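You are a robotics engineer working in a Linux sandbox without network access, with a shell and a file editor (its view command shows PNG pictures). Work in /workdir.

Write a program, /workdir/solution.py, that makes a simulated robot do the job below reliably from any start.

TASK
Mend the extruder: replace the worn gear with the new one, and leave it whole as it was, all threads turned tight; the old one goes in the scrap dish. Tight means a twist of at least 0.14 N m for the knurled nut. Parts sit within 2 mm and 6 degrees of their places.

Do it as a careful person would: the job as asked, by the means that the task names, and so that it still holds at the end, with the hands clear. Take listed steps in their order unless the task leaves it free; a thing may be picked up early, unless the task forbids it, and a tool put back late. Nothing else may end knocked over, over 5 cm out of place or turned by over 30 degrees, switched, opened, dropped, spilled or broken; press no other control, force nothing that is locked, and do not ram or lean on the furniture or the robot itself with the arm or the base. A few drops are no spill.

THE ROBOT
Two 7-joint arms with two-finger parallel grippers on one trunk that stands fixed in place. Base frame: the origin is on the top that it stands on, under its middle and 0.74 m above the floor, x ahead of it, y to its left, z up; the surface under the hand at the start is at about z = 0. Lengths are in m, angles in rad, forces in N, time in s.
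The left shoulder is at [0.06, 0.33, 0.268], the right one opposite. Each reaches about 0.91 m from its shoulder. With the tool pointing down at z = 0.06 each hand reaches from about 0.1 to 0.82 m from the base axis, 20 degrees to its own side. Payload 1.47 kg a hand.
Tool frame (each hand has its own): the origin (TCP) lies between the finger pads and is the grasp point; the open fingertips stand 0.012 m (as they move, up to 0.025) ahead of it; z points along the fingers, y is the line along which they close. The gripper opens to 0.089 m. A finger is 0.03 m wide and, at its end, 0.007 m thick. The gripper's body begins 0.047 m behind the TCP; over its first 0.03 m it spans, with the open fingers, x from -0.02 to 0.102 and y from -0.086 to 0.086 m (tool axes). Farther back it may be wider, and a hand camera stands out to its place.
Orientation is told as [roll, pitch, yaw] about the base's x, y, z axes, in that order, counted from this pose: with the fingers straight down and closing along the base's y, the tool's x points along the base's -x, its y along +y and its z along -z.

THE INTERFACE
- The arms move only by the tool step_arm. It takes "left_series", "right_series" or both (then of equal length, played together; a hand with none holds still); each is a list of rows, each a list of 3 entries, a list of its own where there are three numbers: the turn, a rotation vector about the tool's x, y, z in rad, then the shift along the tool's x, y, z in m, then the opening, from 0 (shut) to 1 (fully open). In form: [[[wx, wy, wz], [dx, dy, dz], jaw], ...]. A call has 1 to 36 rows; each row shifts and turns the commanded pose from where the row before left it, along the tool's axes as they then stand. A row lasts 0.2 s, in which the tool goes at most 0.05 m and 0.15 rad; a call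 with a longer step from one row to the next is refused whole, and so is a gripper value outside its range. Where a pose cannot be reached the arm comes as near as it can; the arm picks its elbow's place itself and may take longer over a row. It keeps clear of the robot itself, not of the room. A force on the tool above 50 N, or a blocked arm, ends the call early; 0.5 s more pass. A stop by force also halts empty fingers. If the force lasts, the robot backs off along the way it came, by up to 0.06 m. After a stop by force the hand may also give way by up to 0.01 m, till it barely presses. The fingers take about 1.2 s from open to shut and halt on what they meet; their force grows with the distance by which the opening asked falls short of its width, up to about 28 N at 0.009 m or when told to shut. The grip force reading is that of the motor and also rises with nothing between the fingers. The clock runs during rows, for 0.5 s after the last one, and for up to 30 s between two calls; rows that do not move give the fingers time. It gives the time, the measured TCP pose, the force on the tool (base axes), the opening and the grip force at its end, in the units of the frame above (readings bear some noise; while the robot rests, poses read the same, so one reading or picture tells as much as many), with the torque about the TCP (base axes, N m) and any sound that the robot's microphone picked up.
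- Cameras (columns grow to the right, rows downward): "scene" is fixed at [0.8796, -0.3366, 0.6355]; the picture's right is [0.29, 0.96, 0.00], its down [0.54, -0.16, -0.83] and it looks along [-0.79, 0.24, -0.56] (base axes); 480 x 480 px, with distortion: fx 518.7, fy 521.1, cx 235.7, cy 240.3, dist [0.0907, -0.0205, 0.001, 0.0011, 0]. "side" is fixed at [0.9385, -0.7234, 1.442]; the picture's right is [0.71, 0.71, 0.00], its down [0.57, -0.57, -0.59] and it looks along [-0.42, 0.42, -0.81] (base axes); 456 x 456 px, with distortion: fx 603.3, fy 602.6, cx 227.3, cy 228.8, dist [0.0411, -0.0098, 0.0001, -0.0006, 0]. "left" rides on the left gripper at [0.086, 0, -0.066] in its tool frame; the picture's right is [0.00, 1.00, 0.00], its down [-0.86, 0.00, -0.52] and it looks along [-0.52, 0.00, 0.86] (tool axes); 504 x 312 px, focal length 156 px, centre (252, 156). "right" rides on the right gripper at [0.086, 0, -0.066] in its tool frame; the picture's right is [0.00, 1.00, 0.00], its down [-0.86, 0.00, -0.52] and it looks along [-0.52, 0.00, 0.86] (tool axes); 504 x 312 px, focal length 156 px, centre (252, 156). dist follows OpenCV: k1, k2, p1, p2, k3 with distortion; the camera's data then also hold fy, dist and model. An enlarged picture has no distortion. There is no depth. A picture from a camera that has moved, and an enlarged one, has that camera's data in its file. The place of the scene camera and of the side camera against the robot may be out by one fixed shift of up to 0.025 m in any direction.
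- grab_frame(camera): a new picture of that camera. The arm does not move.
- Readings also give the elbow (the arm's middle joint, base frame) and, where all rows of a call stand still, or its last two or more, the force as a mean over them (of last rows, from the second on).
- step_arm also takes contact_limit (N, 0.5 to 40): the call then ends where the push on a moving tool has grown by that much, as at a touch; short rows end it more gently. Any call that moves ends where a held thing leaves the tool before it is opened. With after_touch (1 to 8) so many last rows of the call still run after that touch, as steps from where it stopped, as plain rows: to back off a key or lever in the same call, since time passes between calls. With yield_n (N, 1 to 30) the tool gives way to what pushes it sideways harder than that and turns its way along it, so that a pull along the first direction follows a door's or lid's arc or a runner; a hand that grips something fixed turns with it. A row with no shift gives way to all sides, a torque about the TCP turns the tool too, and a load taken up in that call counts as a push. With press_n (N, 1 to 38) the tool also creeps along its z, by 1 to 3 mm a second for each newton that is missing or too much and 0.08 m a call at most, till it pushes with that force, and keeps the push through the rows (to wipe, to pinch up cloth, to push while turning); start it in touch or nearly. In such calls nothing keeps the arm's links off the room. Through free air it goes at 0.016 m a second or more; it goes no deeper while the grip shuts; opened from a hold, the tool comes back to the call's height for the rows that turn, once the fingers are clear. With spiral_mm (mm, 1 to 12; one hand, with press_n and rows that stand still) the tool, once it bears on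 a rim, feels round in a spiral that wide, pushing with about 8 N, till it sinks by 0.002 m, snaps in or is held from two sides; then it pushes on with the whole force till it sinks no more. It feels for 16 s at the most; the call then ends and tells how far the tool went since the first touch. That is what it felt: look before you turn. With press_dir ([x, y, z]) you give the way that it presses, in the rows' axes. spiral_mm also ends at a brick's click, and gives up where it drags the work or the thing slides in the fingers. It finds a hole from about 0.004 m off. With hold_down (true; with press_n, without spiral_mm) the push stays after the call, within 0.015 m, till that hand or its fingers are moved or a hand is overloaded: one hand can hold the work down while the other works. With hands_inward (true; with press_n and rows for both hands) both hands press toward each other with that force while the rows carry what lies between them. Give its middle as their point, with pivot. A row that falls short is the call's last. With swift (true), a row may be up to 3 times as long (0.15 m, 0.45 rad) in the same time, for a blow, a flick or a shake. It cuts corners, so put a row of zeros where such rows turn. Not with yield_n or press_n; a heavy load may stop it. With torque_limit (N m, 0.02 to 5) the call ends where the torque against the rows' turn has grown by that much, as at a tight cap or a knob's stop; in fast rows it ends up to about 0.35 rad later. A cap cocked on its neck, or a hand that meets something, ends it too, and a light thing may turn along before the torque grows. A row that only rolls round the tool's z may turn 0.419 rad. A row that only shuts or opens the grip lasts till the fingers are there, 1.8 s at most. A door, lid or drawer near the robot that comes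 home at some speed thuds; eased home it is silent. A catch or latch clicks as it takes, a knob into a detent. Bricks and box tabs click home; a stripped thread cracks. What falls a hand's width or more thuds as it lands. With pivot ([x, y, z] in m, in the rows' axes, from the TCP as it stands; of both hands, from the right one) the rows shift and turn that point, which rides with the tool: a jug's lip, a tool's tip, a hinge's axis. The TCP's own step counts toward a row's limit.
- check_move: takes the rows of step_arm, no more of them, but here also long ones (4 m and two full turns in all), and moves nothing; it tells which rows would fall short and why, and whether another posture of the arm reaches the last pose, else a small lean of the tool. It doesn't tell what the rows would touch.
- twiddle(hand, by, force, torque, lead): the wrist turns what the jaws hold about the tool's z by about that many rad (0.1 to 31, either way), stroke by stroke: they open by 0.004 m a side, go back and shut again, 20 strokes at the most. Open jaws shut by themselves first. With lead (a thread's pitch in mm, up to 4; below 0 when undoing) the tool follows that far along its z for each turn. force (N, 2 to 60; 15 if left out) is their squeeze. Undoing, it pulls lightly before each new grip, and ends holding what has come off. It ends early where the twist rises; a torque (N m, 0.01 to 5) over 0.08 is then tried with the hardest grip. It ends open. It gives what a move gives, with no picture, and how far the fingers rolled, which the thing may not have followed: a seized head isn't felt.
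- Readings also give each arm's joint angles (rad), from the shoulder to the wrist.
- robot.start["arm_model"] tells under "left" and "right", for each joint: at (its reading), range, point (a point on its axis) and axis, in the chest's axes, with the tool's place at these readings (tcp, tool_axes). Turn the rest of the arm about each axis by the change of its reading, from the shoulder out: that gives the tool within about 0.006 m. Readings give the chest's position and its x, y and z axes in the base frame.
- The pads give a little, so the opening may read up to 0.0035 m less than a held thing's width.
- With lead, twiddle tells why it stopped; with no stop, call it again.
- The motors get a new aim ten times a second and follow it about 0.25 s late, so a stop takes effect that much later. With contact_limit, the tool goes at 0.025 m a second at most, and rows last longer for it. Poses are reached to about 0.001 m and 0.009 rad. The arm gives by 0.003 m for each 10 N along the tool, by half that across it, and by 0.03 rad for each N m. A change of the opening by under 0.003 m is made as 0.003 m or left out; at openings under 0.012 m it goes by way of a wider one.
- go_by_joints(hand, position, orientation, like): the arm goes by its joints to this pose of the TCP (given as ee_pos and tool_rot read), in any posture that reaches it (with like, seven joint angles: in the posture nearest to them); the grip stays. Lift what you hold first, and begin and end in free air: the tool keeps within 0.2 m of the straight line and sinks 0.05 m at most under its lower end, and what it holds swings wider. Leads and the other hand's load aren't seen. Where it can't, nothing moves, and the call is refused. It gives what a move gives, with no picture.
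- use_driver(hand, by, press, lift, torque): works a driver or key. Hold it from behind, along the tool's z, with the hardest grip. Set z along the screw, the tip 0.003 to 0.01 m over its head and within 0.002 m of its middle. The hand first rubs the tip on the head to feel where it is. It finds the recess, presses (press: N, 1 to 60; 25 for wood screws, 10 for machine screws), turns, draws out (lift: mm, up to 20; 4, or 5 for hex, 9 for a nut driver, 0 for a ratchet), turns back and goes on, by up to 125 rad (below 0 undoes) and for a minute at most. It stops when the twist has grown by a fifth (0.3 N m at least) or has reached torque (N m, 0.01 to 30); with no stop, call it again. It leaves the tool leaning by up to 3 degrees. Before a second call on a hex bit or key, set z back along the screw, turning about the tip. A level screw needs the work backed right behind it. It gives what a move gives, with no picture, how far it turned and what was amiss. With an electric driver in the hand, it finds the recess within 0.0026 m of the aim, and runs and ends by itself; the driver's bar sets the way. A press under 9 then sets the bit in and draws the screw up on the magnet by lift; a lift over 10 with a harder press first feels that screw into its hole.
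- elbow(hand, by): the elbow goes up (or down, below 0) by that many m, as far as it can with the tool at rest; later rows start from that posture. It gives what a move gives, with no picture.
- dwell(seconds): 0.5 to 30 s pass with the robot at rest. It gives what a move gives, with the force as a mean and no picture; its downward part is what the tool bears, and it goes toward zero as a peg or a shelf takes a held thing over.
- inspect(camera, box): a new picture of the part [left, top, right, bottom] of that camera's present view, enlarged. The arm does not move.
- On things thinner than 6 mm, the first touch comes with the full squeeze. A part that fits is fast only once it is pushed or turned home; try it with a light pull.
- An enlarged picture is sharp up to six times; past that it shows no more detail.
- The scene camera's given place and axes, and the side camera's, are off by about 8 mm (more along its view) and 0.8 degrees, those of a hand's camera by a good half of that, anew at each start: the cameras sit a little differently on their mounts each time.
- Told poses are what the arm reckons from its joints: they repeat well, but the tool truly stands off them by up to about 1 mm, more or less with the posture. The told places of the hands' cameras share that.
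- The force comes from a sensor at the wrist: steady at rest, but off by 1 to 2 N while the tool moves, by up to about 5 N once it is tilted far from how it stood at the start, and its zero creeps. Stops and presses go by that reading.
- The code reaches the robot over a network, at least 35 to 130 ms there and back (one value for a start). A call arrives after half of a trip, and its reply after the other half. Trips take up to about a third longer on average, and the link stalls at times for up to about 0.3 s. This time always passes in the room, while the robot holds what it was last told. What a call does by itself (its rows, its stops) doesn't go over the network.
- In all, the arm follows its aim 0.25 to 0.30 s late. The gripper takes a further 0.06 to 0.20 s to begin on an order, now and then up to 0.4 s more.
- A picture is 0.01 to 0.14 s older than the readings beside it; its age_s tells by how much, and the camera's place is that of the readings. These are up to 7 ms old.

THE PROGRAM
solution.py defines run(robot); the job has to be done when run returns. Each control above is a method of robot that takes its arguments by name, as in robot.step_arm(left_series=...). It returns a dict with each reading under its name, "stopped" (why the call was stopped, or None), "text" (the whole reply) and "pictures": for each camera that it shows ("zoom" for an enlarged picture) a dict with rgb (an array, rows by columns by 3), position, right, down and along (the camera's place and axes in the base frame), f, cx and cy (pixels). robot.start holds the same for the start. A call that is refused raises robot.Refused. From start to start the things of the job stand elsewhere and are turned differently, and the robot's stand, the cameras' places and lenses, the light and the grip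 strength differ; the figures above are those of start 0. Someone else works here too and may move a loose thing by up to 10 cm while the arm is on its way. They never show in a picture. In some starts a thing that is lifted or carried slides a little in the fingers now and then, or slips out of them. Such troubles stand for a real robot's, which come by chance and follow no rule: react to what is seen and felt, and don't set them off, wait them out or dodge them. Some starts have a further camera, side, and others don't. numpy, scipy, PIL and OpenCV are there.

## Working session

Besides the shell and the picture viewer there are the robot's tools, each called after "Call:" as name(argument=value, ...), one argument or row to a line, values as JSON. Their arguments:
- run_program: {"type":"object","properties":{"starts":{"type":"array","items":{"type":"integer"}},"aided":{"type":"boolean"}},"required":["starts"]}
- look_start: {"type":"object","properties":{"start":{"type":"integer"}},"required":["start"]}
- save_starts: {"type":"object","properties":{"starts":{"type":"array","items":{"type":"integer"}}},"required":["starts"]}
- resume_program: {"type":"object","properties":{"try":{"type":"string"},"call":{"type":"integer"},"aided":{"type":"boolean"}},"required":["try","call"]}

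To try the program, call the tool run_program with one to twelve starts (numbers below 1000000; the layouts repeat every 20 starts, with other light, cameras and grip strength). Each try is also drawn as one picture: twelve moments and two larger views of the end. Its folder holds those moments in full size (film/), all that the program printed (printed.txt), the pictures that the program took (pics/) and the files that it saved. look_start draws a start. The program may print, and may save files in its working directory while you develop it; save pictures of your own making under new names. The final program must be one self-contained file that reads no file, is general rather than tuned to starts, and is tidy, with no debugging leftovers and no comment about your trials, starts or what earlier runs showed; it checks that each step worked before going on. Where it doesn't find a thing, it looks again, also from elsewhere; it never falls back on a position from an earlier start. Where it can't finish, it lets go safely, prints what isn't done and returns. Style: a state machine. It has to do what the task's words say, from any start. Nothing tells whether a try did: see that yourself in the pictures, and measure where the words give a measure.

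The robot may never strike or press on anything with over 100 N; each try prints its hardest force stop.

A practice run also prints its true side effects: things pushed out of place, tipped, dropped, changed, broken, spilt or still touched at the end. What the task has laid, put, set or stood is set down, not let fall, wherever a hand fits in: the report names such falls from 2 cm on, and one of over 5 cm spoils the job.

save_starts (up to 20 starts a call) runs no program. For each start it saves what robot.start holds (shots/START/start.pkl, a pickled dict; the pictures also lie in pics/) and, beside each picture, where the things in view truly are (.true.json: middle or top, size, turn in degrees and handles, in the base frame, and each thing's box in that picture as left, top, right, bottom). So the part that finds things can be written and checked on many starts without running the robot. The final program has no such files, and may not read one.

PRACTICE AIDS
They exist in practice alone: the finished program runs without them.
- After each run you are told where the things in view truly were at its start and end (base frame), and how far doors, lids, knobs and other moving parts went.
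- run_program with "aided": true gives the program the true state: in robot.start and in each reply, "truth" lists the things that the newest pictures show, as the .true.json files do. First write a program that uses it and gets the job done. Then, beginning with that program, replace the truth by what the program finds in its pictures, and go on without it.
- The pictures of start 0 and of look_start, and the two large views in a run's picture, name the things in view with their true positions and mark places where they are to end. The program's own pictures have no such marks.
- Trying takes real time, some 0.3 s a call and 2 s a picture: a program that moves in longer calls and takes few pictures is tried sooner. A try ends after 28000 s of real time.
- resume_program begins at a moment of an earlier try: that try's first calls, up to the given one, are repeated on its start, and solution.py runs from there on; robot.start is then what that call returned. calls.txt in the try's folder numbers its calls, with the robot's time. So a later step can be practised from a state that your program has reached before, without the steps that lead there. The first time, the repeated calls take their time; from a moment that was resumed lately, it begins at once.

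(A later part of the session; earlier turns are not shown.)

```bash
cd /workdir; mkdir -p dev; cat > dev/truth.py <<'EOF'
import json,glob,pickle
def truth(s):
    T={}
    for f in glob.glob(f'/workdir/shots/{s}/pics/*.true.json'):
        for t in json.load(open(f))['things']:
            if 'centre' in t: T[(t['name'],tuple(t['centre']))]=t
    return list(T.values())
def start(s): return pickle.load(open(f'/workdir/shots/{s}/start.pkl','rb'))
if __name__=='__main__':
    for s in range(20):
        d=start(s); T=truth(s)
        print(s,list(d['pictures']),'scene',d['pictures']['scene']['position'],d['pictures']['scene']['rgb'].shape,d['pictures']['scene']['f'], d['pictures']['left']['f'], 'chest',d['chest position'], d['arm_model']['left']['point'][0])
        print('     ',' | '.join(f"{t['name'][:10]} {t['centre']} y{t['yaw']:.0f} t{t['tilt']}" for t in sorted(T,key=lambda t:t['name']) if t['name'] in('extruder','new gear','parts board','scrap dish')), sorted(set(t['name'] for t in T)-{'extruder','new gear','parts board','scrap dish','knurled nut','extruder cover','worn gear'}), sum(t['name']=='knurled nut' for t in T))
EOF
python3 dev/truth.py
python3 -c "
import sys; sys.path.insert(0,'dev')
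from truth import *
import numpy as np, cv2
ims=[cv2.resize(start(s)['pictures']['scene']['rgb'],(400,400)) for s in range(20)]
M=np.vstack([np.hstack(ims[i*5:i*5+5]) for i in range(4)])
cv2.imwrite('dev/scenes.png',M[:,:,::-1])
"
```

```text
0 ['scene', 'right', 'left', 'side'] scene [ 0.8796 -0.3366  0.6355] (480, 480, 3) 518.7 155.6 chest [-0.0, -0.0002, 0.2678] [0.06, 0.33, 0.0]
      extruder [0.271, -0.154, 0.045] y110 t0 | new gear [0.434, 0.093, 0.015] y76 t0 | parts boar [0.409, 0.098, 0.009] y87 t0 | scrap dish [0.332, 0.079, 0.017] y-45 t0 [] 2
1 ['scene', 'right', 'left', 'side'] scene [ 0.0731 -0.5124  0.8073] (480, 480, 3) 641.3 155.6 chest [-0.0001, -0.0001, 0.268] [0.06, 0.33, 0.0]
      extruder [0.214, -0.116, 0.045] y52 t0 | new gear [0.313, 0.089, 0.015] y116 t0 | parts boar [0.264, 0.064, 0.009] y116 t0 | scrap dish [0.242, 0.044, 0.017] y126 t0 [] 2
2 ['scene', 'right', 'left', 'side'] scene [ 0.6411 -0.3979  0.8432] (480, 480, 3) 641.3 155.6 chest [0.0001, -0.0, 0.2681] [0.06, 0.33, 0.0]
      extruder [0.281, -0.217, 0.045] y120 t0 | new gear [0.33, 0.055, 0.015] y-75 t0 | parts boar [0.303, 0.05, 0.009] y103 t0 | scrap dish [0.258, 0.008, 0.017] y-172 t0 [] 2
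3 ['scene', 'right', 'left', 'side'] scene [ 0.1422 -0.6651  0.7182] (480, 480, 3) 560.9 155.6 chest [-0.0, -0.0, 0.268] [0.06, 0.33, 0.0]
      extruder [0.381, -0.181, 0.045] y105 t0 | new gear [0.389, 0.016, 0.015] y-85 t0 | parts boar [0.305, 0.03, 0.009] y68 t0 | scrap dish [0.264, 0.047, 0.017] y68 t0 [] 2
4 ['scene', 'right', 'left', 'side'] scene [0.6557 0.5357 0.6418] (480, 480, 3) 566.4 155.6 chest [0.0002, -0.0001, 0.268] [0.06, 0.33, 0.0]
      extruder [0.363, -0.018, 0.045] y176 t0 | new gear [0.307, 0.195, 0.009] y108 t0 | parts boar [0.209, 0.195, 0.009] y135 t0 | scrap dish [0.196, 0.153, 0.017] y99 t0 [] 2
5 ['scene', 'right', 'left', 'side'] scene [ 0.6911 -0.53    0.6059] (480, 480, 3) 641.3 155.6 chest [-0.0002, -0.0, 0.2679] [0.06, 0.33, 0.0]
      extruder [0.262, -0.18, 0.045] y39 t0 | new gear [0.301, 0.043, 0.015] y-18 t6 | parts boar [0.239, 0.011, 0.009] y114 t0 | scrap dish [0.212, 0.022, 0.017] y-32 t0 [] 2
6 ['scene', 'right', 'left', 'side'] scene [0.1396 0.637  0.5677] (480, 480, 3) 641.3 155.6 chest [0.0001, 0.0002, 0.2679] [0.06, 0.33, 0.0]
      extruder [0.267, -0.045, 0.045] y-179 t0 | new gear [0.353, 0.145, 0.01] y147 t38 | parts boar [0.246, 0.15, 0.009] y93 t0 | scrap dish [0.168, 0.083, 0.016] y-147 t6 [] 2
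7 ['scene', 'right', 'left', 'side'] scene [ 0.8323 -0.0137  0.5939] (480, 480, 3) 470.1 155.6 chest [0.0, 0.0001, 0.2679] [0.06, 0.33, 0.0]
      extruder [0.423, -0.081, 0.045] y111 t0 | new gear [0.384, 0.174, 0.015] y91 t0 | parts boar [0.329, 0.174, 0.009] y91 t0 | scrap dish [0.238, 0.119, 0.017] y57 t0 [] 2
8 ['scene', 'right', 'left', 'side'] scene [ 1.0625 -0.5402  0.9427] (480, 480, 3) 641.3 155.6 chest [-0.0002, 0.0, 0.2679] [0.06, 0.33, 0.0]
      extruder [0.356, -0.181, 0.045] y61 t0 | new gear [0.444, 0.119, 0.015] y-150 t0 | parts boar [0.361, 0.097, 0.009] y108 t0 | scrap dish [0.329, 0.038, 0.017] y-96 t0 [] 2
9 ['scene', 'right', 'left', 'side'] scene [ 0.7632 -0.2723  0.6891] (480, 480, 3) 579.0 155.6 chest [0.0, -0.0001, 0.2681] [0.06, 0.33, 0.0]
      extruder [0.345, -0.126, 0.045] y106 t0 | new gear [0.474, 0.128, 0.015] y-137 t0 | parts boar [0.393, 0.165, 0.009] y83 t0 | scrap dish [0.302, 0.133, 0.017] y-83 t0 [] 2
10 ['scene', 'right', 'left', 'side'] scene [ 0.6328 -0.3286  0.7322] (480, 480, 3) 526.9 155.6 chest [0.0, -0.0, 0.2681] [0.06, 0.33, 0.0]
      extruder [0.4, -0.118, 0.045] y32 t0 | new gear [0.407, 0.12, 0.015] y144 t0 | parts boar [0.33, 0.077, 0.009] y118 t0 | scrap dish [0.282, 0.121, 0.016] y-46 t6 [] 2
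11 ['scene', 'right', 'left', 'side'] scene [ 0.7556 -0.5592  0.5788] (480, 480, 3) 641.3 155.6 chest [-0.0001, 0.0, 0.2679] [0.06, 0.33, 0.0]
      extruder [0.34, -0.141, 0.045] y8 t0 | new gear [0.351, 0.049, 0.015] y-104 t0 | parts boar [0.309, 0.009, 0.009] y71 t0 | scrap dish [0.244, 0.023, 0.017] y84 t0 [] 2
12 ['scene', 'right', 'left', 'side'] scene [ 0.0713 -0.3728  0.7571] (480, 480, 3) 532.3 155.6 chest [0.0, 0.0001, 0.268] [0.06, 0.33, 0.0]
      extruder [0.363, -0.046, 0.045] y91 t0 | new gear [0.44, 0.177, 0.009] y28 t0 | parts boar [0.371, 0.113, 0.009] y73 t0 | scrap dish [0.338, 0.105, 0.017] y-126 t0 [] 2
13 ['scene', 'right', 'left', 'side'] scene [ 0.8608 -0.1701  0.5491] (480, 480, 3) 529.3 155.6 chest [-0.0002, -0.0002, 0.268] [0.06, 0.33, 0.0]
      extruder [0.246, -0.132, 0.045] y128 t0 | new gear [0.375, 0.055, 0.015] y-104 t0 | parts boar [0.308, 0.11, 0.009] y63 t0 | scrap dish [0.315, 0.043, 0.017] y-6 t7 [] 2
14 ['scene', 'right', 'left', 'side'] scene [ 0.6667 -0.3594  0.7684] (480, 480, 3) 641.3 155.6 chest [-0.0001, -0.0, 0.2682] [0.06, 0.33, 0.0]
      extruder [0.293, -0.171, 0.045] y118 t0 | new gear [0.452, 0.048, 0.015] y-28 t0 | parts boar [0.41, 0.037, 0.009] y64 t0 | scrap dish [0.369, 0.057, 0.017] y64 t0 [] 2
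15 ['scene', 'right', 'left', 'side'] scene [ 0.2651 -0.4895  0.6127] (480, 480, 3) 641.3 155.6 chest [0.0002, -0.0001, 0.2681] [0.06, 0.33, 0.0]
      extruder [0.318, -0.024, 0.045] y126 t0 | new gear [0.442, 0.235, 0.015] y157 t0 | parts boar [0.355, 0.213, 0.009] y75 t0 | scrap dish [0.326, 0.187, 0.017] y93 t0 [] 2
16 ['scene', 'right', 'left', 'side'] scene [ 0.6441 -0.2968  0.7971] (480, 480, 3) 641.3 155.6 chest [0.0001, 0.0, 0.268] [0.06, 0.33, 0.0]
      extruder [0.236, -0.144, 0.045] y88 t0 | new gear [0.31, 0.064, 0.015] y-132 t0 | parts boar [0.244, 0.033, 0.009] y84 t0 | scrap dish [0.306, -0.024, 0.017] y-179 t0 [] 2
17 ['scene', 'right', 'left', 'side'] scene [-0.1199 -0.3559  0.784 ] (480, 480, 3) 460.0 155.6 chest [-0.0, -0.0002, 0.268] [0.06, 0.33, 0.0]
      extruder [0.228, -0.143, 0.045] y48 t0 | new gear [0.443, 0.149, 0.015] y64 t0 | parts boar [0.361, 0.155, 0.009] y77 t0 | scrap dish [0.299, 0.131, 0.017] y58 t0 [] 2
18 ['scene', 'right', 'left', 'side'] scene [ 0.5845 -0.5613  0.798 ] (480, 480, 3) 630.6 155.6 chest [-0.0, -0.0001, 0.2681] [0.06, 0.33, 0.0]
      extruder [0.349, -0.217, 0.045] y86 t0 | new gear [0.324, -0.033, 0.015] y-85 t0 | parts boar [0.23, -0.007, 0.009] y97 t0 | scrap dish [0.258, 0.046, 0.017] y142 t0 [] 2
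19 ['scene', 'right', 'left', 'side'] scene [ 0.6239 -0.3675  0.6166] (480, 480, 3) 575.3 155.6 chest [-0.0, -0.0, 0.2676] [0.06, 0.33, 0.0]
      extruder [0.204, 0.028, 0.045] y29 t0 | new gear [0.353, 0.193, 0.015] y-131 t0 | parts boar [0.278, 0.219, 0.009] y100 t0 | scrap dish [0.222, 0.21, 0.017] y86 t0 ['orange t-shirt'] 2
```

View /workdir/dev/scenes.png

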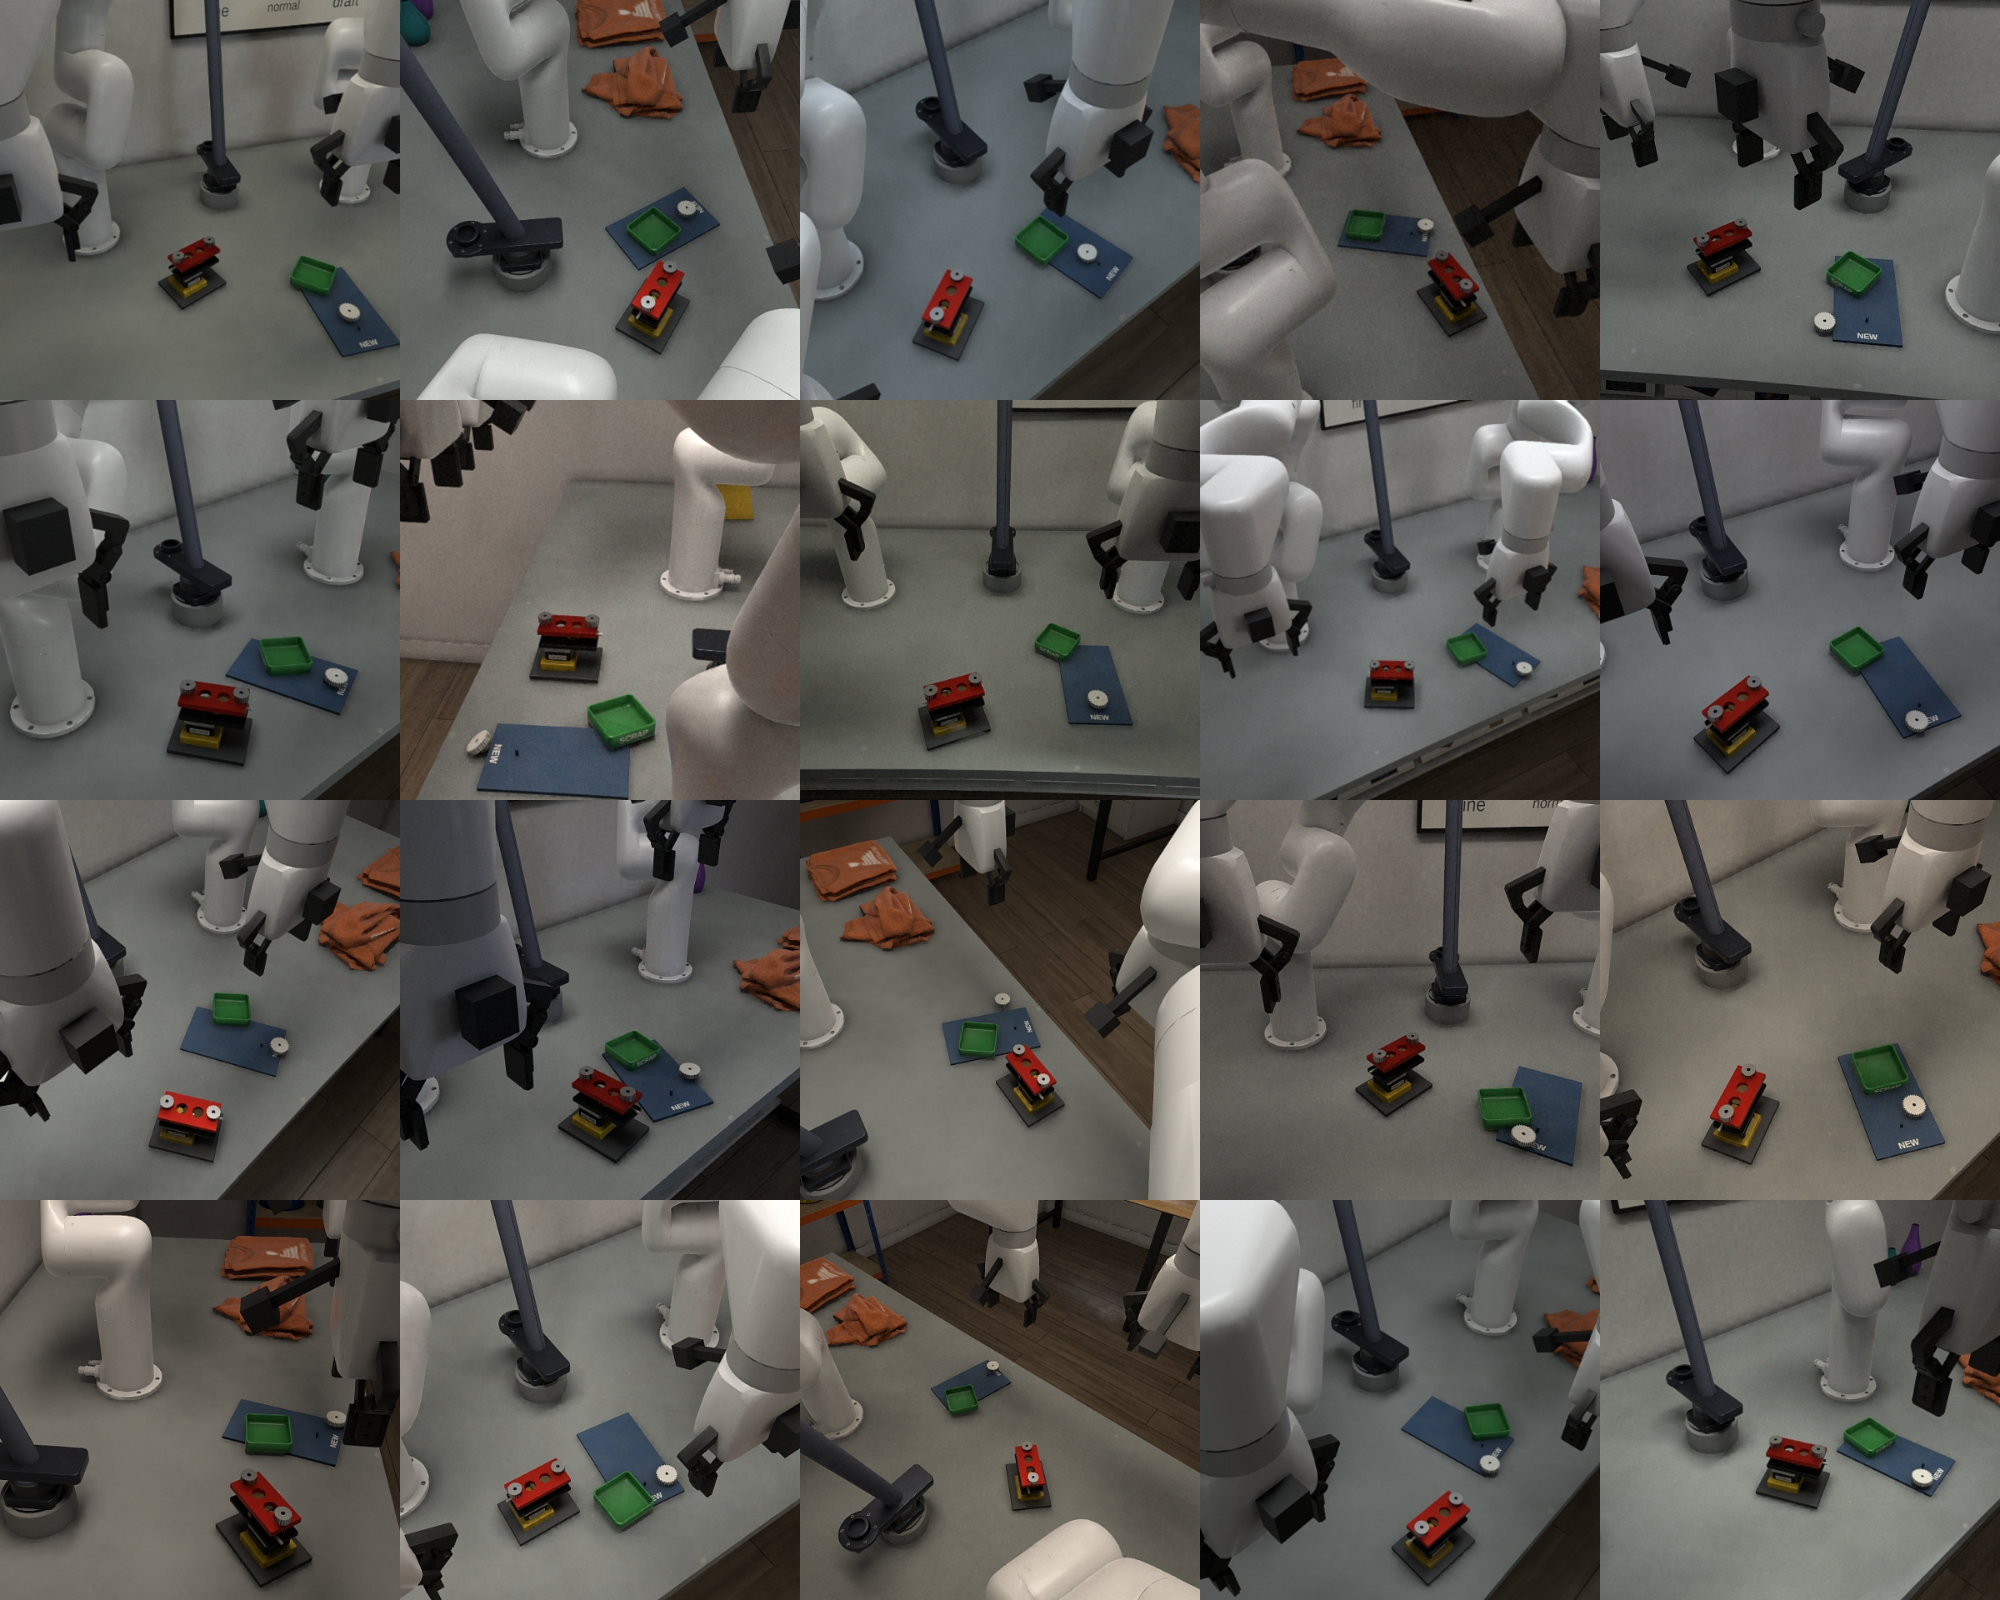

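```bash
cd /workdir; cat > dev/base.py <<'EOF'
import numpy as np, cv2, pickle, os, json
from scipy.spatial.transform import Rotation as Rot
R0=np.diag([-1.,1.,-1.])
def rot_of(rpy): return Rot.from_euler('xyz',rpy).as_matrix()@R0
def rpy_of(R): return Rot.from_matrix(R@R0.T).as_euler('xyz')
def down(yaw,pitch=0.,roll=0.): return rot_of([roll,pitch,yaw])
class Arm:
    def __init__(s,robot,hand):
        s.robot=robot; s.hand=hand; s.take(robot.start); s.jaw=min(1,s.width/0.0887)
    def take(s,r):
        h=s.hand; s.r=r
        s.p=np.array(r[h+'_ee_pos']); s.R=rot_of(r[h+'_tool_rot']); s.F=np.array(r[h+'_contact_force']); s.T=np.array(r[h+'_wrist_torque'])
        s.width=r[h+'_grip_width']; s.gf=r[h+'_gripper_force']; s.q=np.array(r[h+'_joint angles'])
        return r
    def say(s,tag=''):
        print(tag,'t',s.r['clock'],'p',s.p,'rpy',np.round(rpy_of(s.R),3),'F',s.F,'T',s.T,'w',s.width,'gf',s.gf,'q',s.q,'stop',s.r['stopped'])
    def rows(s,p,R,jaw,step=0.04,turn=0.13):
        rv=Rot.from_matrix(s.R.T@R).as_rotvec(); d=np.array(p)-s.p
        n=int(max(1,np.ceil(np.linalg.norm(d)/step),np.ceil(np.linalg.norm(rv)/turn)))
        out=[];Rc=s.R
        for i in range(n):
            out.append([list(rv/n),list(Rc.T@d/n),jaw]); Rc=Rc@Rot.from_rotvec(rv/n).as_matrix()
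        return out
    def step(s,rows,**k):
        rows=[[[float(x) for x in a],[float(x) for x in b],float(c)] for a,b,c in rows]
        s.jaw=rows[-1][2]
        return s.take(s.robot.step_arm(**{s.hand+'_series':rows},**k))
    def go(s,p,R=None,jaw=None,step=0.04,turn=0.13,**k):
        rows=s.rows(p,s.R if R is None else R,s.jaw if jaw is None else jaw,step,turn)
        for i in range(0,len(rows),36): r=s.step(rows[i:i+36],**k)
        return r
    def grip(s,w): return s.step([[[0,0,0],[0,0,0],w/0.0887]])
def project(pic,P):
    d=np.atleast_2d(P)-pic['position']; z=d@pic['along']
    return np.stack([pic['cx']+pic['f']*(d@pic['right'])/z,pic['cy']+pic.get('fy',pic['f'])*(d@pic['down'])/z],1)
def save(name,pic):
    cv2.imwrite(name+'.png',pic['rgb'][:,:,::-1]); pickle.dump(pic,open(name+'.pkl','wb'))
EOF
cat > solution.py <<'EOF'
import sys,os,time
print(os.getcwd(), os.listdir('.'))
EOF
cat dev/base.py >> solution.py
cat >> solution.py <<'EOF'
def run(robot):
    np.set_printoptions(precision=4,suppress=True)
    print([a for a in dir(robot)])
    T={}
    for t in robot.start['truth'] if isinstance(robot.start['truth'],list) else robot.start['truth']['things']:
        print(t)
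        T.setdefault(t['name'],[]).append(t)
    A=Arm(robot,'right'); L=Arm(robot,'left')
    c=np.array(T['extruder cover'][0]['centre'])
    t0=time.time()
    r=L.go([0.35,0.3,0.32]); print(r['text']); print(r.keys(), r['pictures'].keys(), time.time()-t0)
    def look(tag,P,rad):
        pic=A.r['pictures'].get('right') or robot.grab_frame(camera='right')['pictures']['right']
        u,v=project(pic,P)[0]; z=(P-pic['position'])@pic['along']; h=pic['f']*rad/z
        t0=time.time()
        r=robot.inspect(camera='right',box=[int(max(0,u-h)),int(max(0,v-h)),int(min(504,u+h)),int(min(312,v+h))])
        z=r['pictures']['zoom']; print(tag,r['text'],{k:(v.shape if k=='rgb' else v) for k,v in z.items()},time.time()-t0)
        save(tag,z)
    for i,(yaw,pitch,dz) in enumerate([(0.35,0,0.07),(0.35,0.55,0.07),(0.35,-0.5,0.06),(1.92,0,0.07),(1.92,-0.5,0.05),(-1.2,-0.5,0.05)]):
        R=down(yaw,pitch)
        along=R@np.array([-0.52,0,0.86]); 
        cam=c-along*0.19
        p=cam-R@np.array([0.086,0,-0.066])
        p[2]=max(p[2],0.14)
        A.go([p[0],p[1],0.2],R); A.go(p,R); A.say(i)
        look(f'v{i}',c-np.array([0,0,0.02]),0.075)
        A.go([p[0],p[1],0.2],R)
EOF
```

```text
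(no output)
```

Call:
run_program(
  starts=[0],
  aided=true,
)

```text
start 0: the program ran to its end; ended at 38 s after 31 calls; force stops 0; side effects: pressed on wally- with the arm or base; picture: runs/002_start0/film.png
truly, at the start (base frame, m): extruder middle [0.271, -0.154, 0.045], turned 110.0 degrees; new gear middle [0.434, 0.093, 0.015], turned 76.0 degrees; extruder cover middle [0.269, -0.15, 0.08], turned 110.0 degrees; knurled nut middle [0.282, -0.185, 0.09], turned 110.0 degrees; knurled nut middle [0.257, -0.115, 0.09], turned 110.0 degrees; worn gear middle [0.267, -0.145, 0.067], turned 110.0 degrees; scrap dish top [0.332, 0.079, 0.01], turned 135.0 degrees; parts board middle [0.409, 0.098, 0.009], turned 87.0 degrees; scrap dish middle [0.332, 0.079, 0.017], turned -45.0 degrees
truly, at the end (base frame, m): extruder middle [0.271, -0.154, 0.045], turned 110.0 degrees; new gear middle [0.434, 0.093, 0.015], turned 76.0 degrees; extruder cover middle [0.269, -0.15, 0.08], turned 110.0 degrees; knurled nut middle [0.282, -0.185, 0.09], turned 110.0 degrees; knurled nut middle [0.257, -0.115, 0.09], turned 110.0 degrees; worn gear middle [0.267, -0.145, 0.067], turned 110.0 degrees; scrap dish top [0.332, 0.079, 0.01], turned 135.0 degrees; scrap dish middle [0.332, 0.079, 0.017], turned -45.0 degrees; parts board middle [0.409, 0.098, 0.009], turned 87.0 degrees; orange t-shirt middle [0.385, 0.516, 0.026], its own corners (two of the hem, then the upper outer ends) [[0.474, 0.469, 0.002], [0.357, 0.587, 0.002], [0.338, 0.565, 0.016], [0.407, 0.442, 0.001]], the middle of its top edge [0.277, 0.58, 0.008], 20% lying open
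ight': array([-0.3402,  0.9403,  0.0041]), 'down': array([ 0.9403,  0.3402, -0.0075]), 'along': array([-0.0085,  0.0014, -1.    ]), 'f': 441.2, 'cx': 253.4, 'cy': 158.8, 'age_s': 0.025, 'rgb': (312, 504, 3)} 0.5339012145996094
2 t 16.9 p [ 0.2724 -0.1586  0.1954] rpy [ 0.011 -0.133  0.337] F [0.  0.  0.1] T [0.   0.01 0.  ] w 0.0887 gf 0.2 q [-0.354 -1.274  0.846  2.749  0.86   1.426  2.733] stop stopped in row 2 (right hand): the arm was blocked (upper arm on something outside); the commanded pose is now the measured one
v2 2.74 times; it has an f, cx and cy of its own {'position': array([ 0.1839, -0.1904,  0.2492]), 'right': array([-0.3303,  0.9438,  0.0104]), 'down': array([0.7374, 0.2512, 0.627 ]), 'along': array([ 0.5892,  0.2148, -0.7789]), 'f': 425.7, 'cx': 236.9, 'cy': 251.8, 'age_s': 0.028, 'rgb': (312, 504, 3)} 0.44752931594848633
3 t 23.5 p [ 0.273  -0.1631  0.1768] rpy [ 0.    -0.002  1.913] F [ 0.  -0.3  0.1] T [ 0.05 -0.01  0.02] w 0.0887 gf 0.1 q [-0.115 -0.867  0.71   2.735  0.565  1.199  1.393] stop None
v3 2.78 times; it has an f, cx and cy of its own {'position': array([ 0.3027, -0.245 ,  0.2428]), 'right': array([-0.9428, -0.3333, -0.0023]), 'down': array([-0.2856,  0.8043,  0.5212]), 'along': array([-0.1719,  0.492 , -0.8535]), 'f': 433.3, 'cx': 252.0, 'cy': 175.5, 'age_s': 0.038, 'rgb': (312, 504, 3)} 0.6262540817260742
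4 t 27.1 p [ 0.288  -0.2042  0.1597] rpy [ 0.004 -0.496  1.922] F [0.2 0.1 0.2] T [-0.02  0.02  0.04] w 0.0887 gf 0.0 q [-0.161 -0.62   0.269  2.803  0.677  1.206  0.93 ] stop None
v4 2.69 times; it has an f, cx and cy of its own {'position': array([ 0.3257, -0.305 ,  0.1767]), 'right': array([-0.9395, -0.3425,  0.0002]), 'down': array([-0.1732,  0.4758,  0.8623]), 'along': array([-0.2955,  0.8101, -0.5063]), 'f': 418.4, 'cx': 252.0, 'cy': 193.7, 'age_s': 0.054, 'rgb': (312, 504, 3)} 0.7286436557769775
5 t 34.9 p [ 0.2975 -0.1691  0.1939] rpy [ 0.023 -0.483  0.888] F [0.1 0.3 0.3] T [-0.07  0.06  0.01] w 0.0887 gf 0.1 q [ 0.304 -1.065  0.202  3.042  0.578  0.794  2.353] stop stopped in row 3 (right hand): the arm was blocked (upper arm on something outside); the commanded pose is now the measured one
v5 2.23 times; it has an f, cx and cy of its own {'position': array([ 0.2316, -0.2531,  0.2118]), 'right': array([-0.7814,  0.6237,  0.0192]), 'down': array([0.3347, 0.3931, 0.8564]), 'along': array([ 0.5266,  0.6757, -0.5159]), 'f': 346.7, 'cx': 186.3, 'cy': 316.5, 'age_s': 0.026, 'rgb': (312, 504, 3)} 0.4700937271118164
```

```bash
cd /workdir; ls -R runs | head -70; cat runs/002_start0/printed.txt | cut -c1-600 | head -70; cat runs/002_start0/calls.txt | head -40
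```

```text
runs:
002_start0

runs/002_start0:
calls.txt
film
film.png
pics
printed.txt
solution.py
v0.pkl
v0.png
v1.pkl
v1.png
v2.pkl
v2.png
v3.pkl
v3.png
v4.pkl
v4.png
v5.pkl
v5.png

runs/002_start0/film:
00_0s.png
01_6s.png
02_6s.png
03_14s.png
04_14s.png
05_19s.png
06_19s.png
07_25s.png
08_25s.png
09_33s.png
10_33s.png
11_38s.png

runs/002_start0/pics:
000_left.json
000_left.png
000_right.json
000_right.png
000_scene.json
000_scene.png
000_side.json
000_side.png
005_right.json
005_right.png
006_zoom.json
006_zoom.png
010_right.json
010_right.png
011_zoom.json
011_zoom.png
016_right.json
016_right.png
017_zoom.json
017_zoom.png
022_right.json
022_right.png
023_zoom.json
023_zoom.png
028_right.json
028_right.png
029_zoom.json
029_zoom.png
034_right.json
034_right.png
035_zoom.json
035_zoom.png
/workdir/runs/002_start0 ['.link', 'solution.py', 'printed.txt', 'pics']
['Refused', '__class__', '__delattr__', '__dict__', '__dir__', '__doc__', '__eq__', '__firstlineno__', '__format__', '__ge__', '__getattr__', '__getattribute__', '__getstate__', '__gt__', '__hash__', '__init__', '__init_subclass__', '__le__', '__lt__', '__module__', '__ne__', '__new__', '__reduce__', '__reduce_ex__', '__repr__', '__setattr__', '__sizeof__', '__static_attributes__', '__str__', '__subclasshook__', '__weakref__', '_answer', '_n', 'start']
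{'name': 'extruder', 'centre': [0.271, -0.154, 0.045], 'size': [0.112, 0.084, 0.09], 'yaw': 110.0, 'tilt': 0, 'foot_top_z': [0.0, 0.09]}
{'name': 'new gear', 'centre': [0.434, 0.093, 0.015], 'size': [0.034, 0.034, 0.017], 'yaw': 76.0, 'tilt': 0, 'foot_top_z': [0.006, 0.023]}
{'name': 'extruder cover', 'centre': [0.269, -0.15, 0.08], 'size': [0.092, 0.046, 0.008], 'yaw': 110.0, 'tilt': 0, 'foot_top_z': [0.076, 0.084]}
{'name': 'knurled nut', 'centre': [0.282, -0.185, 0.09], 'size': [0.022, 0.022, 0.013], 'yaw': 110.0, 'tilt': 0, 'foot_top_z': [0.084, 0.097]}
{'name': 'knurled nut', 'centre': [0.257, -0.115, 0.09], 'size': [0.022, 0.022, 0.013], 'yaw': 110.0, 'tilt': 0, 'foot_top_z': [0.084, 0.097]}
{'name': 'worn gear', 'centre': [0.267, -0.145, 0.067], 'size': [0.034, 0.034, 0.017], 'yaw': 110.0, 'tilt': 0, 'foot_top_z': [0.058, 0.075]}
{'name': 'scrap dish', 'top': [0.332, 0.079, 0.01], 'size': [0.066, 0.066], 'yaw': 135.0}
{'name': 'parts board', 'centre': [0.409, 0.098, 0.009], 'size': [0.11, 0.19, 0.017], 'yaw': 87.0, 'tilt': 0, 'foot_top_z': [0.0, 0.017]}
{'name': 'scrap dish', 'centre': [0.332, 0.079, 0.017], 'size': [0.075, 0.075, 0.022], 'yaw': -45.0, 'tilt': 0, 'foot_top_z': [0.006, 0.028]}
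clock: 2.4
left_ee_pos: [0.3488, 0.2999, 0.3196]
left_tool_rot: [-0.002, 0.0, 0.0]
left_contact_force: [0.3, 0.0, 0.4]
left_wrist_torque: [0.0, 0.02, 0.0]
left_grip_width: 0.0887
left_gripper_force: 0.1
left_joint angles: [0.305, -0.658, -0.145, 2.347, -0.087, 1.447, -2.941]
left_elbow: [-0.0698, 0.379, 0.5319]
right_ee_pos: [0.4738, -0.4058, 0.3225]
right_tool_rot: [0.0, 0.0, -0.002]
right_contact_force: [0.0, 0.1, 0.1]
right_wrist_torque: [0.0, 0.01, 0.0]
right_grip_width: 0.0887
right_gripper_force: 0.0
right_joint angles: [-1.035, -0.283, 0.742, 1.977, 0.194, 1.377, 2.794]
right_elbow: [0.0681, -0.274, 0.5599]
left joints allow a turn about the tool's z of: [1.571, -6.283]
chest position: [-0.0, -0.0002, 0.2678]
chest axes: [[1.0, 0.0001, 0.0], [-0.0001, 1.0, 0.0], [0.0, 0.0, 1.0]]
dict_keys(['stopped', 'text', 'clock', 'left_ee_pos', 'left_tool_rot', 'left_contact_force', 'left_wrist_torque', 'left_grip_width', 'left_gripper_force', 'left_joint angles', 'left_elbow', 'right_ee_pos', 'right_tool_rot', 'right_contact_force', 'right_wrist_torque', 'right_grip_width', 'right_gripper_force', 'right_joint angles', 'right_elbow', "left joints allow a turn about the tool's z of", 'chest position', 'chest axes', 'truth', 'pictures']) dict_keys([]) 2.6142523288726807
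0 t 5.7 p [ 0.2578 -0.1539  0.1778] rpy [0.    0.    0.349] F [-0.1 -0.1  0.4] T [ 0.02 -0.01  0.  ] w 0.0887 gf 0.1 q [-0.309 -1.112  0.88   2.717  0.777  1.401  2.81 ] stop None
v0 2.78 times; it has an f, cx and cy of its own {'position': array([ 0.1772, -0.1837,  0.2437]), 'right': array([-0.3411,  0.9401,  0.0016]), 'down': array([0.804 , 0.2908, 0.5186]), 'along': array([ 0.487 ,  0.1781, -0.855 ]), 'f': 433.3, 'cx': 253.4, 'cy': 181.1, 'age_s': 0.034, 'rgb': (312, 504, 3)} 0.584284782409668
1 t 9.5 p [ 0.3071 -0.136   0.1697] rpy [0.003 0.555 0.35 ] F [-0.2  0.3  0. ] T [ 0.   -0.06  0.03] w 0.0887 gf 0.0 q [-1.112 -0.693  1.482  2.162  0.578  1.703  2.812] stop None
v1 2.84 times; it has an f, cx and cy of its own {'position': array([ 0.271 , -0.15  ,  0.2715]), 'right': array([-0.3402,  0.9403,  0.0041]), 'down': array([ 0.9403,  0.3402, -0.0075]), 'along': array([-0.0085,  0.0014, -1.    ]), 'f': 441.2, 'cx': 253.4, 'cy': 158.8, 'age_s': 0.025, 'rgb': (312, 504, 3)} 0.5339012145996094
2 t 16.9 p [ 0.2724 -0.1586  0.1954] rpy [ 0.011 -0.133  0.337] F [0.  0.  0.1] T [0.   0.01 0.  ] w 0.0887 gf 0.2 q [-0.354 -1.274  0.846  2.749  0.86   1.426  2.733] stop stopped in row 2 (right hand): the arm was blocked (upper arm on something outside); the commanded pose is now the measured one
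v2 2.74 times; it has an f, cx and cy of its own {'position': array([ 0.1839, -0.1904,  0.2492]), 'right': array([-0.3303,  0.9438,  0.0104]), 'down': array([0.7374, 0.2512, 0.627 ]), 'along': array([ 0.5892,  0.2148, -0.7789]), 'f': 425.7, 'cx': 236.9, 'cy': 251.8, 'age_s': 0.028, 'rgb': (312, 504, 3)} 0.44752931594848633
3 t 23.5 p [ 0.273  -0.1631  0.1768] rpy [ 0.    -0.002  1.913] F [ 0.  -0.3  0.1] T [ 0.05 -0.01  0.02] w 0.0887 gf 0.1 q [-0.115 -0.867  0.71   2.735  0.565  1.199  1.393] stop None
v3 2.78 times; it has an f, cx and cy of its own {'position': array([ 0.3027, -0.245 ,  0.2428]), 'right': array([-0.9428, -0.3333, -0.0023]), 'down': array([-0.2856,  0.8043,  0.5212]), 'along': array([-0.1719,  0.492 , -0.8535]), 'f': 433.3, 'cx': 252.0, 'cy': 175.5, 'age_s': 0.038, 'rgb': (312, 504, 3)} 0.6262540817260742
4 t 27.1 p [ 0.288  -0.2042  0.1597] rpy [ 0.004 -0.496  1.922] F [0.2 0.1 0.2] T [-0.02  0.02  0.04] w 0.0887 gf 0.0 q [-0.161 -0.62   0.269  2.803  0.677  1.206  0.93 ] stop None
v4 2.69 times; it has an f, cx and cy of its own {'position': array([ 0.3257, -0.305 ,  0.1767]), 'right': array([-0.9395, -0.3425,  0.0002]), 'down': array([-0.1732,  0.4758,  0.8623]), 'along': array([-0.2955,  0.8101, -0.5063]), 'f': 418.4, 'cx': 252.0, 'cy': 193.7, 'age_s': 0.054, 'rgb': (312, 504, 3)} 0.7286436557769775
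5 t 34.9 p [ 0.2975 -0.1691  0.1939] rpy [ 0.023 -0.483  0.888] F [0.1 0.3 0.3] T [-0.07  0.06  0.01] w 0.0887 gf 0.1 q [ 0.304 -1.065  0.202  3.042  0.578  0.794  2.353] stop stopped in row 3 (right hand): the arm was blocked (upper arm on something outside); the commanded pose is now the measured one
v5 2.23 times; it has an f, cx and cy of its own {'position': array([ 0.2316, -0.2531,  0.2118]), 'right': array([-0.7814,  0.6237,  0.0192]), 'down': array([0.3347, 0.3931, 0.8564]), 'along': array([ 0.5266,  0.6757, -0.5159]), 'f': 346.7, 'cx': 186.3, 'cy': 316.5, 'age_s': 0.026, 'rgb': (312, 504, 3)} 0.4700937271118164
1 2.4 s step_arm
2 4.8 s step_arm
3 5.7 s step_arm
4 5.9 s grab_frame
5 6.0 s inspect
6 6.9 s step_arm
7 8.6 s step_arm
8 9.5 s step_arm
9 9.6 s grab_frame
10 9.8 s inspect
11 10.7 s step_arm
12 13.8 s step_arm
13 16.9 s step_arm
14 17.0 s grab_frame
15 17.1 s inspect
16 19.2 s step_arm
17 22.5 s step_arm
18 23.5 s step_arm
19 23.6 s grab_frame
20 23.7 s inspect
21 24.6 s step_arm
22 26.1 s step_arm
23 27.1 s step_arm
24 27.2 s grab_frame
25 27.4 s inspect
26 28.5 s step_arm
27 32.7 s step_arm
28 34.9 s step_arm
29 35.1 s grab_frame
30 35.2 s inspect
31 37.5 s step_arm
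```

View /workdir/runs/002_start0/film.png

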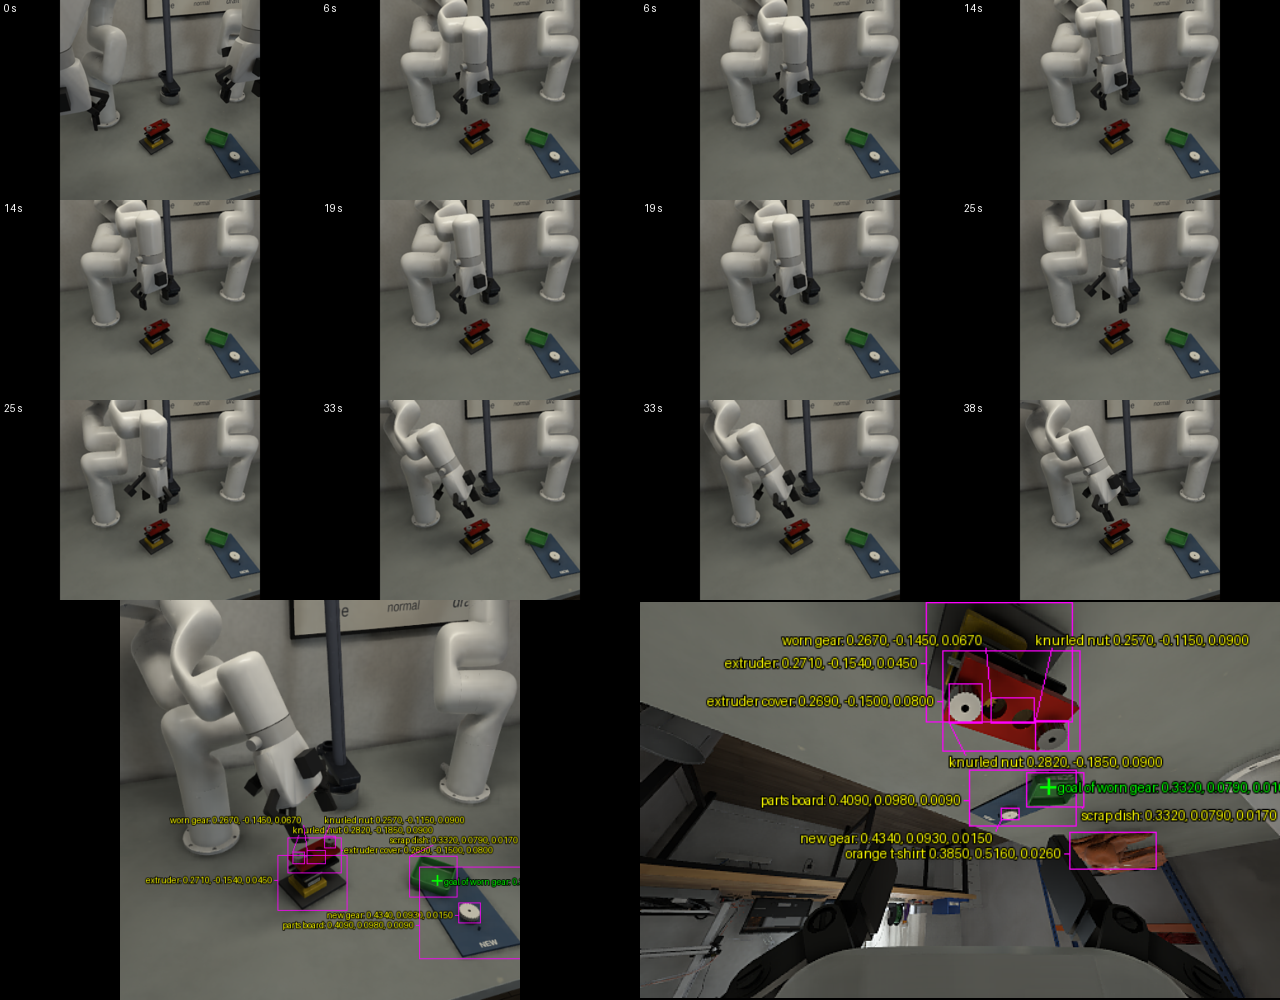

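```bash
cd /workdir; cat > dev/mont.py <<'EOF'
import sys,cv2,numpy as np
# mont.py out cols scale gamma files...
out,cols,sc,g=sys.argv[1],int(sys.argv[2]),float(sys.argv[3]),float(sys.argv[4])
ims=[]
for f in sys.argv[5:]:
    im=cv2.imread(f); im=(255*(im/255.)**g).astype(np.uint8)
    im=cv2.resize(im,None,fx=sc,fy=sc,interpolation=cv2.INTER_CUBIC if sc>=1 else cv2.INTER_AREA)
    cv2.putText(im,'/'.join(f.split('/')[-3:]).replace('runs/','').replace('pics/','')[:-4],(2,12),0,0.45,(0,255,255),1); ims.append(im)
h=max(i.shape[0] for i in ims); w=max(i.shape[1] for i in ims)
rows=(len(ims)+cols-1)//cols
M=np.zeros((rows*h,cols*w,3),np.uint8)
for k,i in enumerate(ims): M[k//cols*h:k//cols*h+i.shape[0],k%cols*w:k%cols*w+i.shape[1]]=i
cv2.imwrite(out,M)
EOF
python3 dev/mont.py dev/m.png 2 1.8 0.6 runs/002_start0/v?.png
```

```text
(no output)
```

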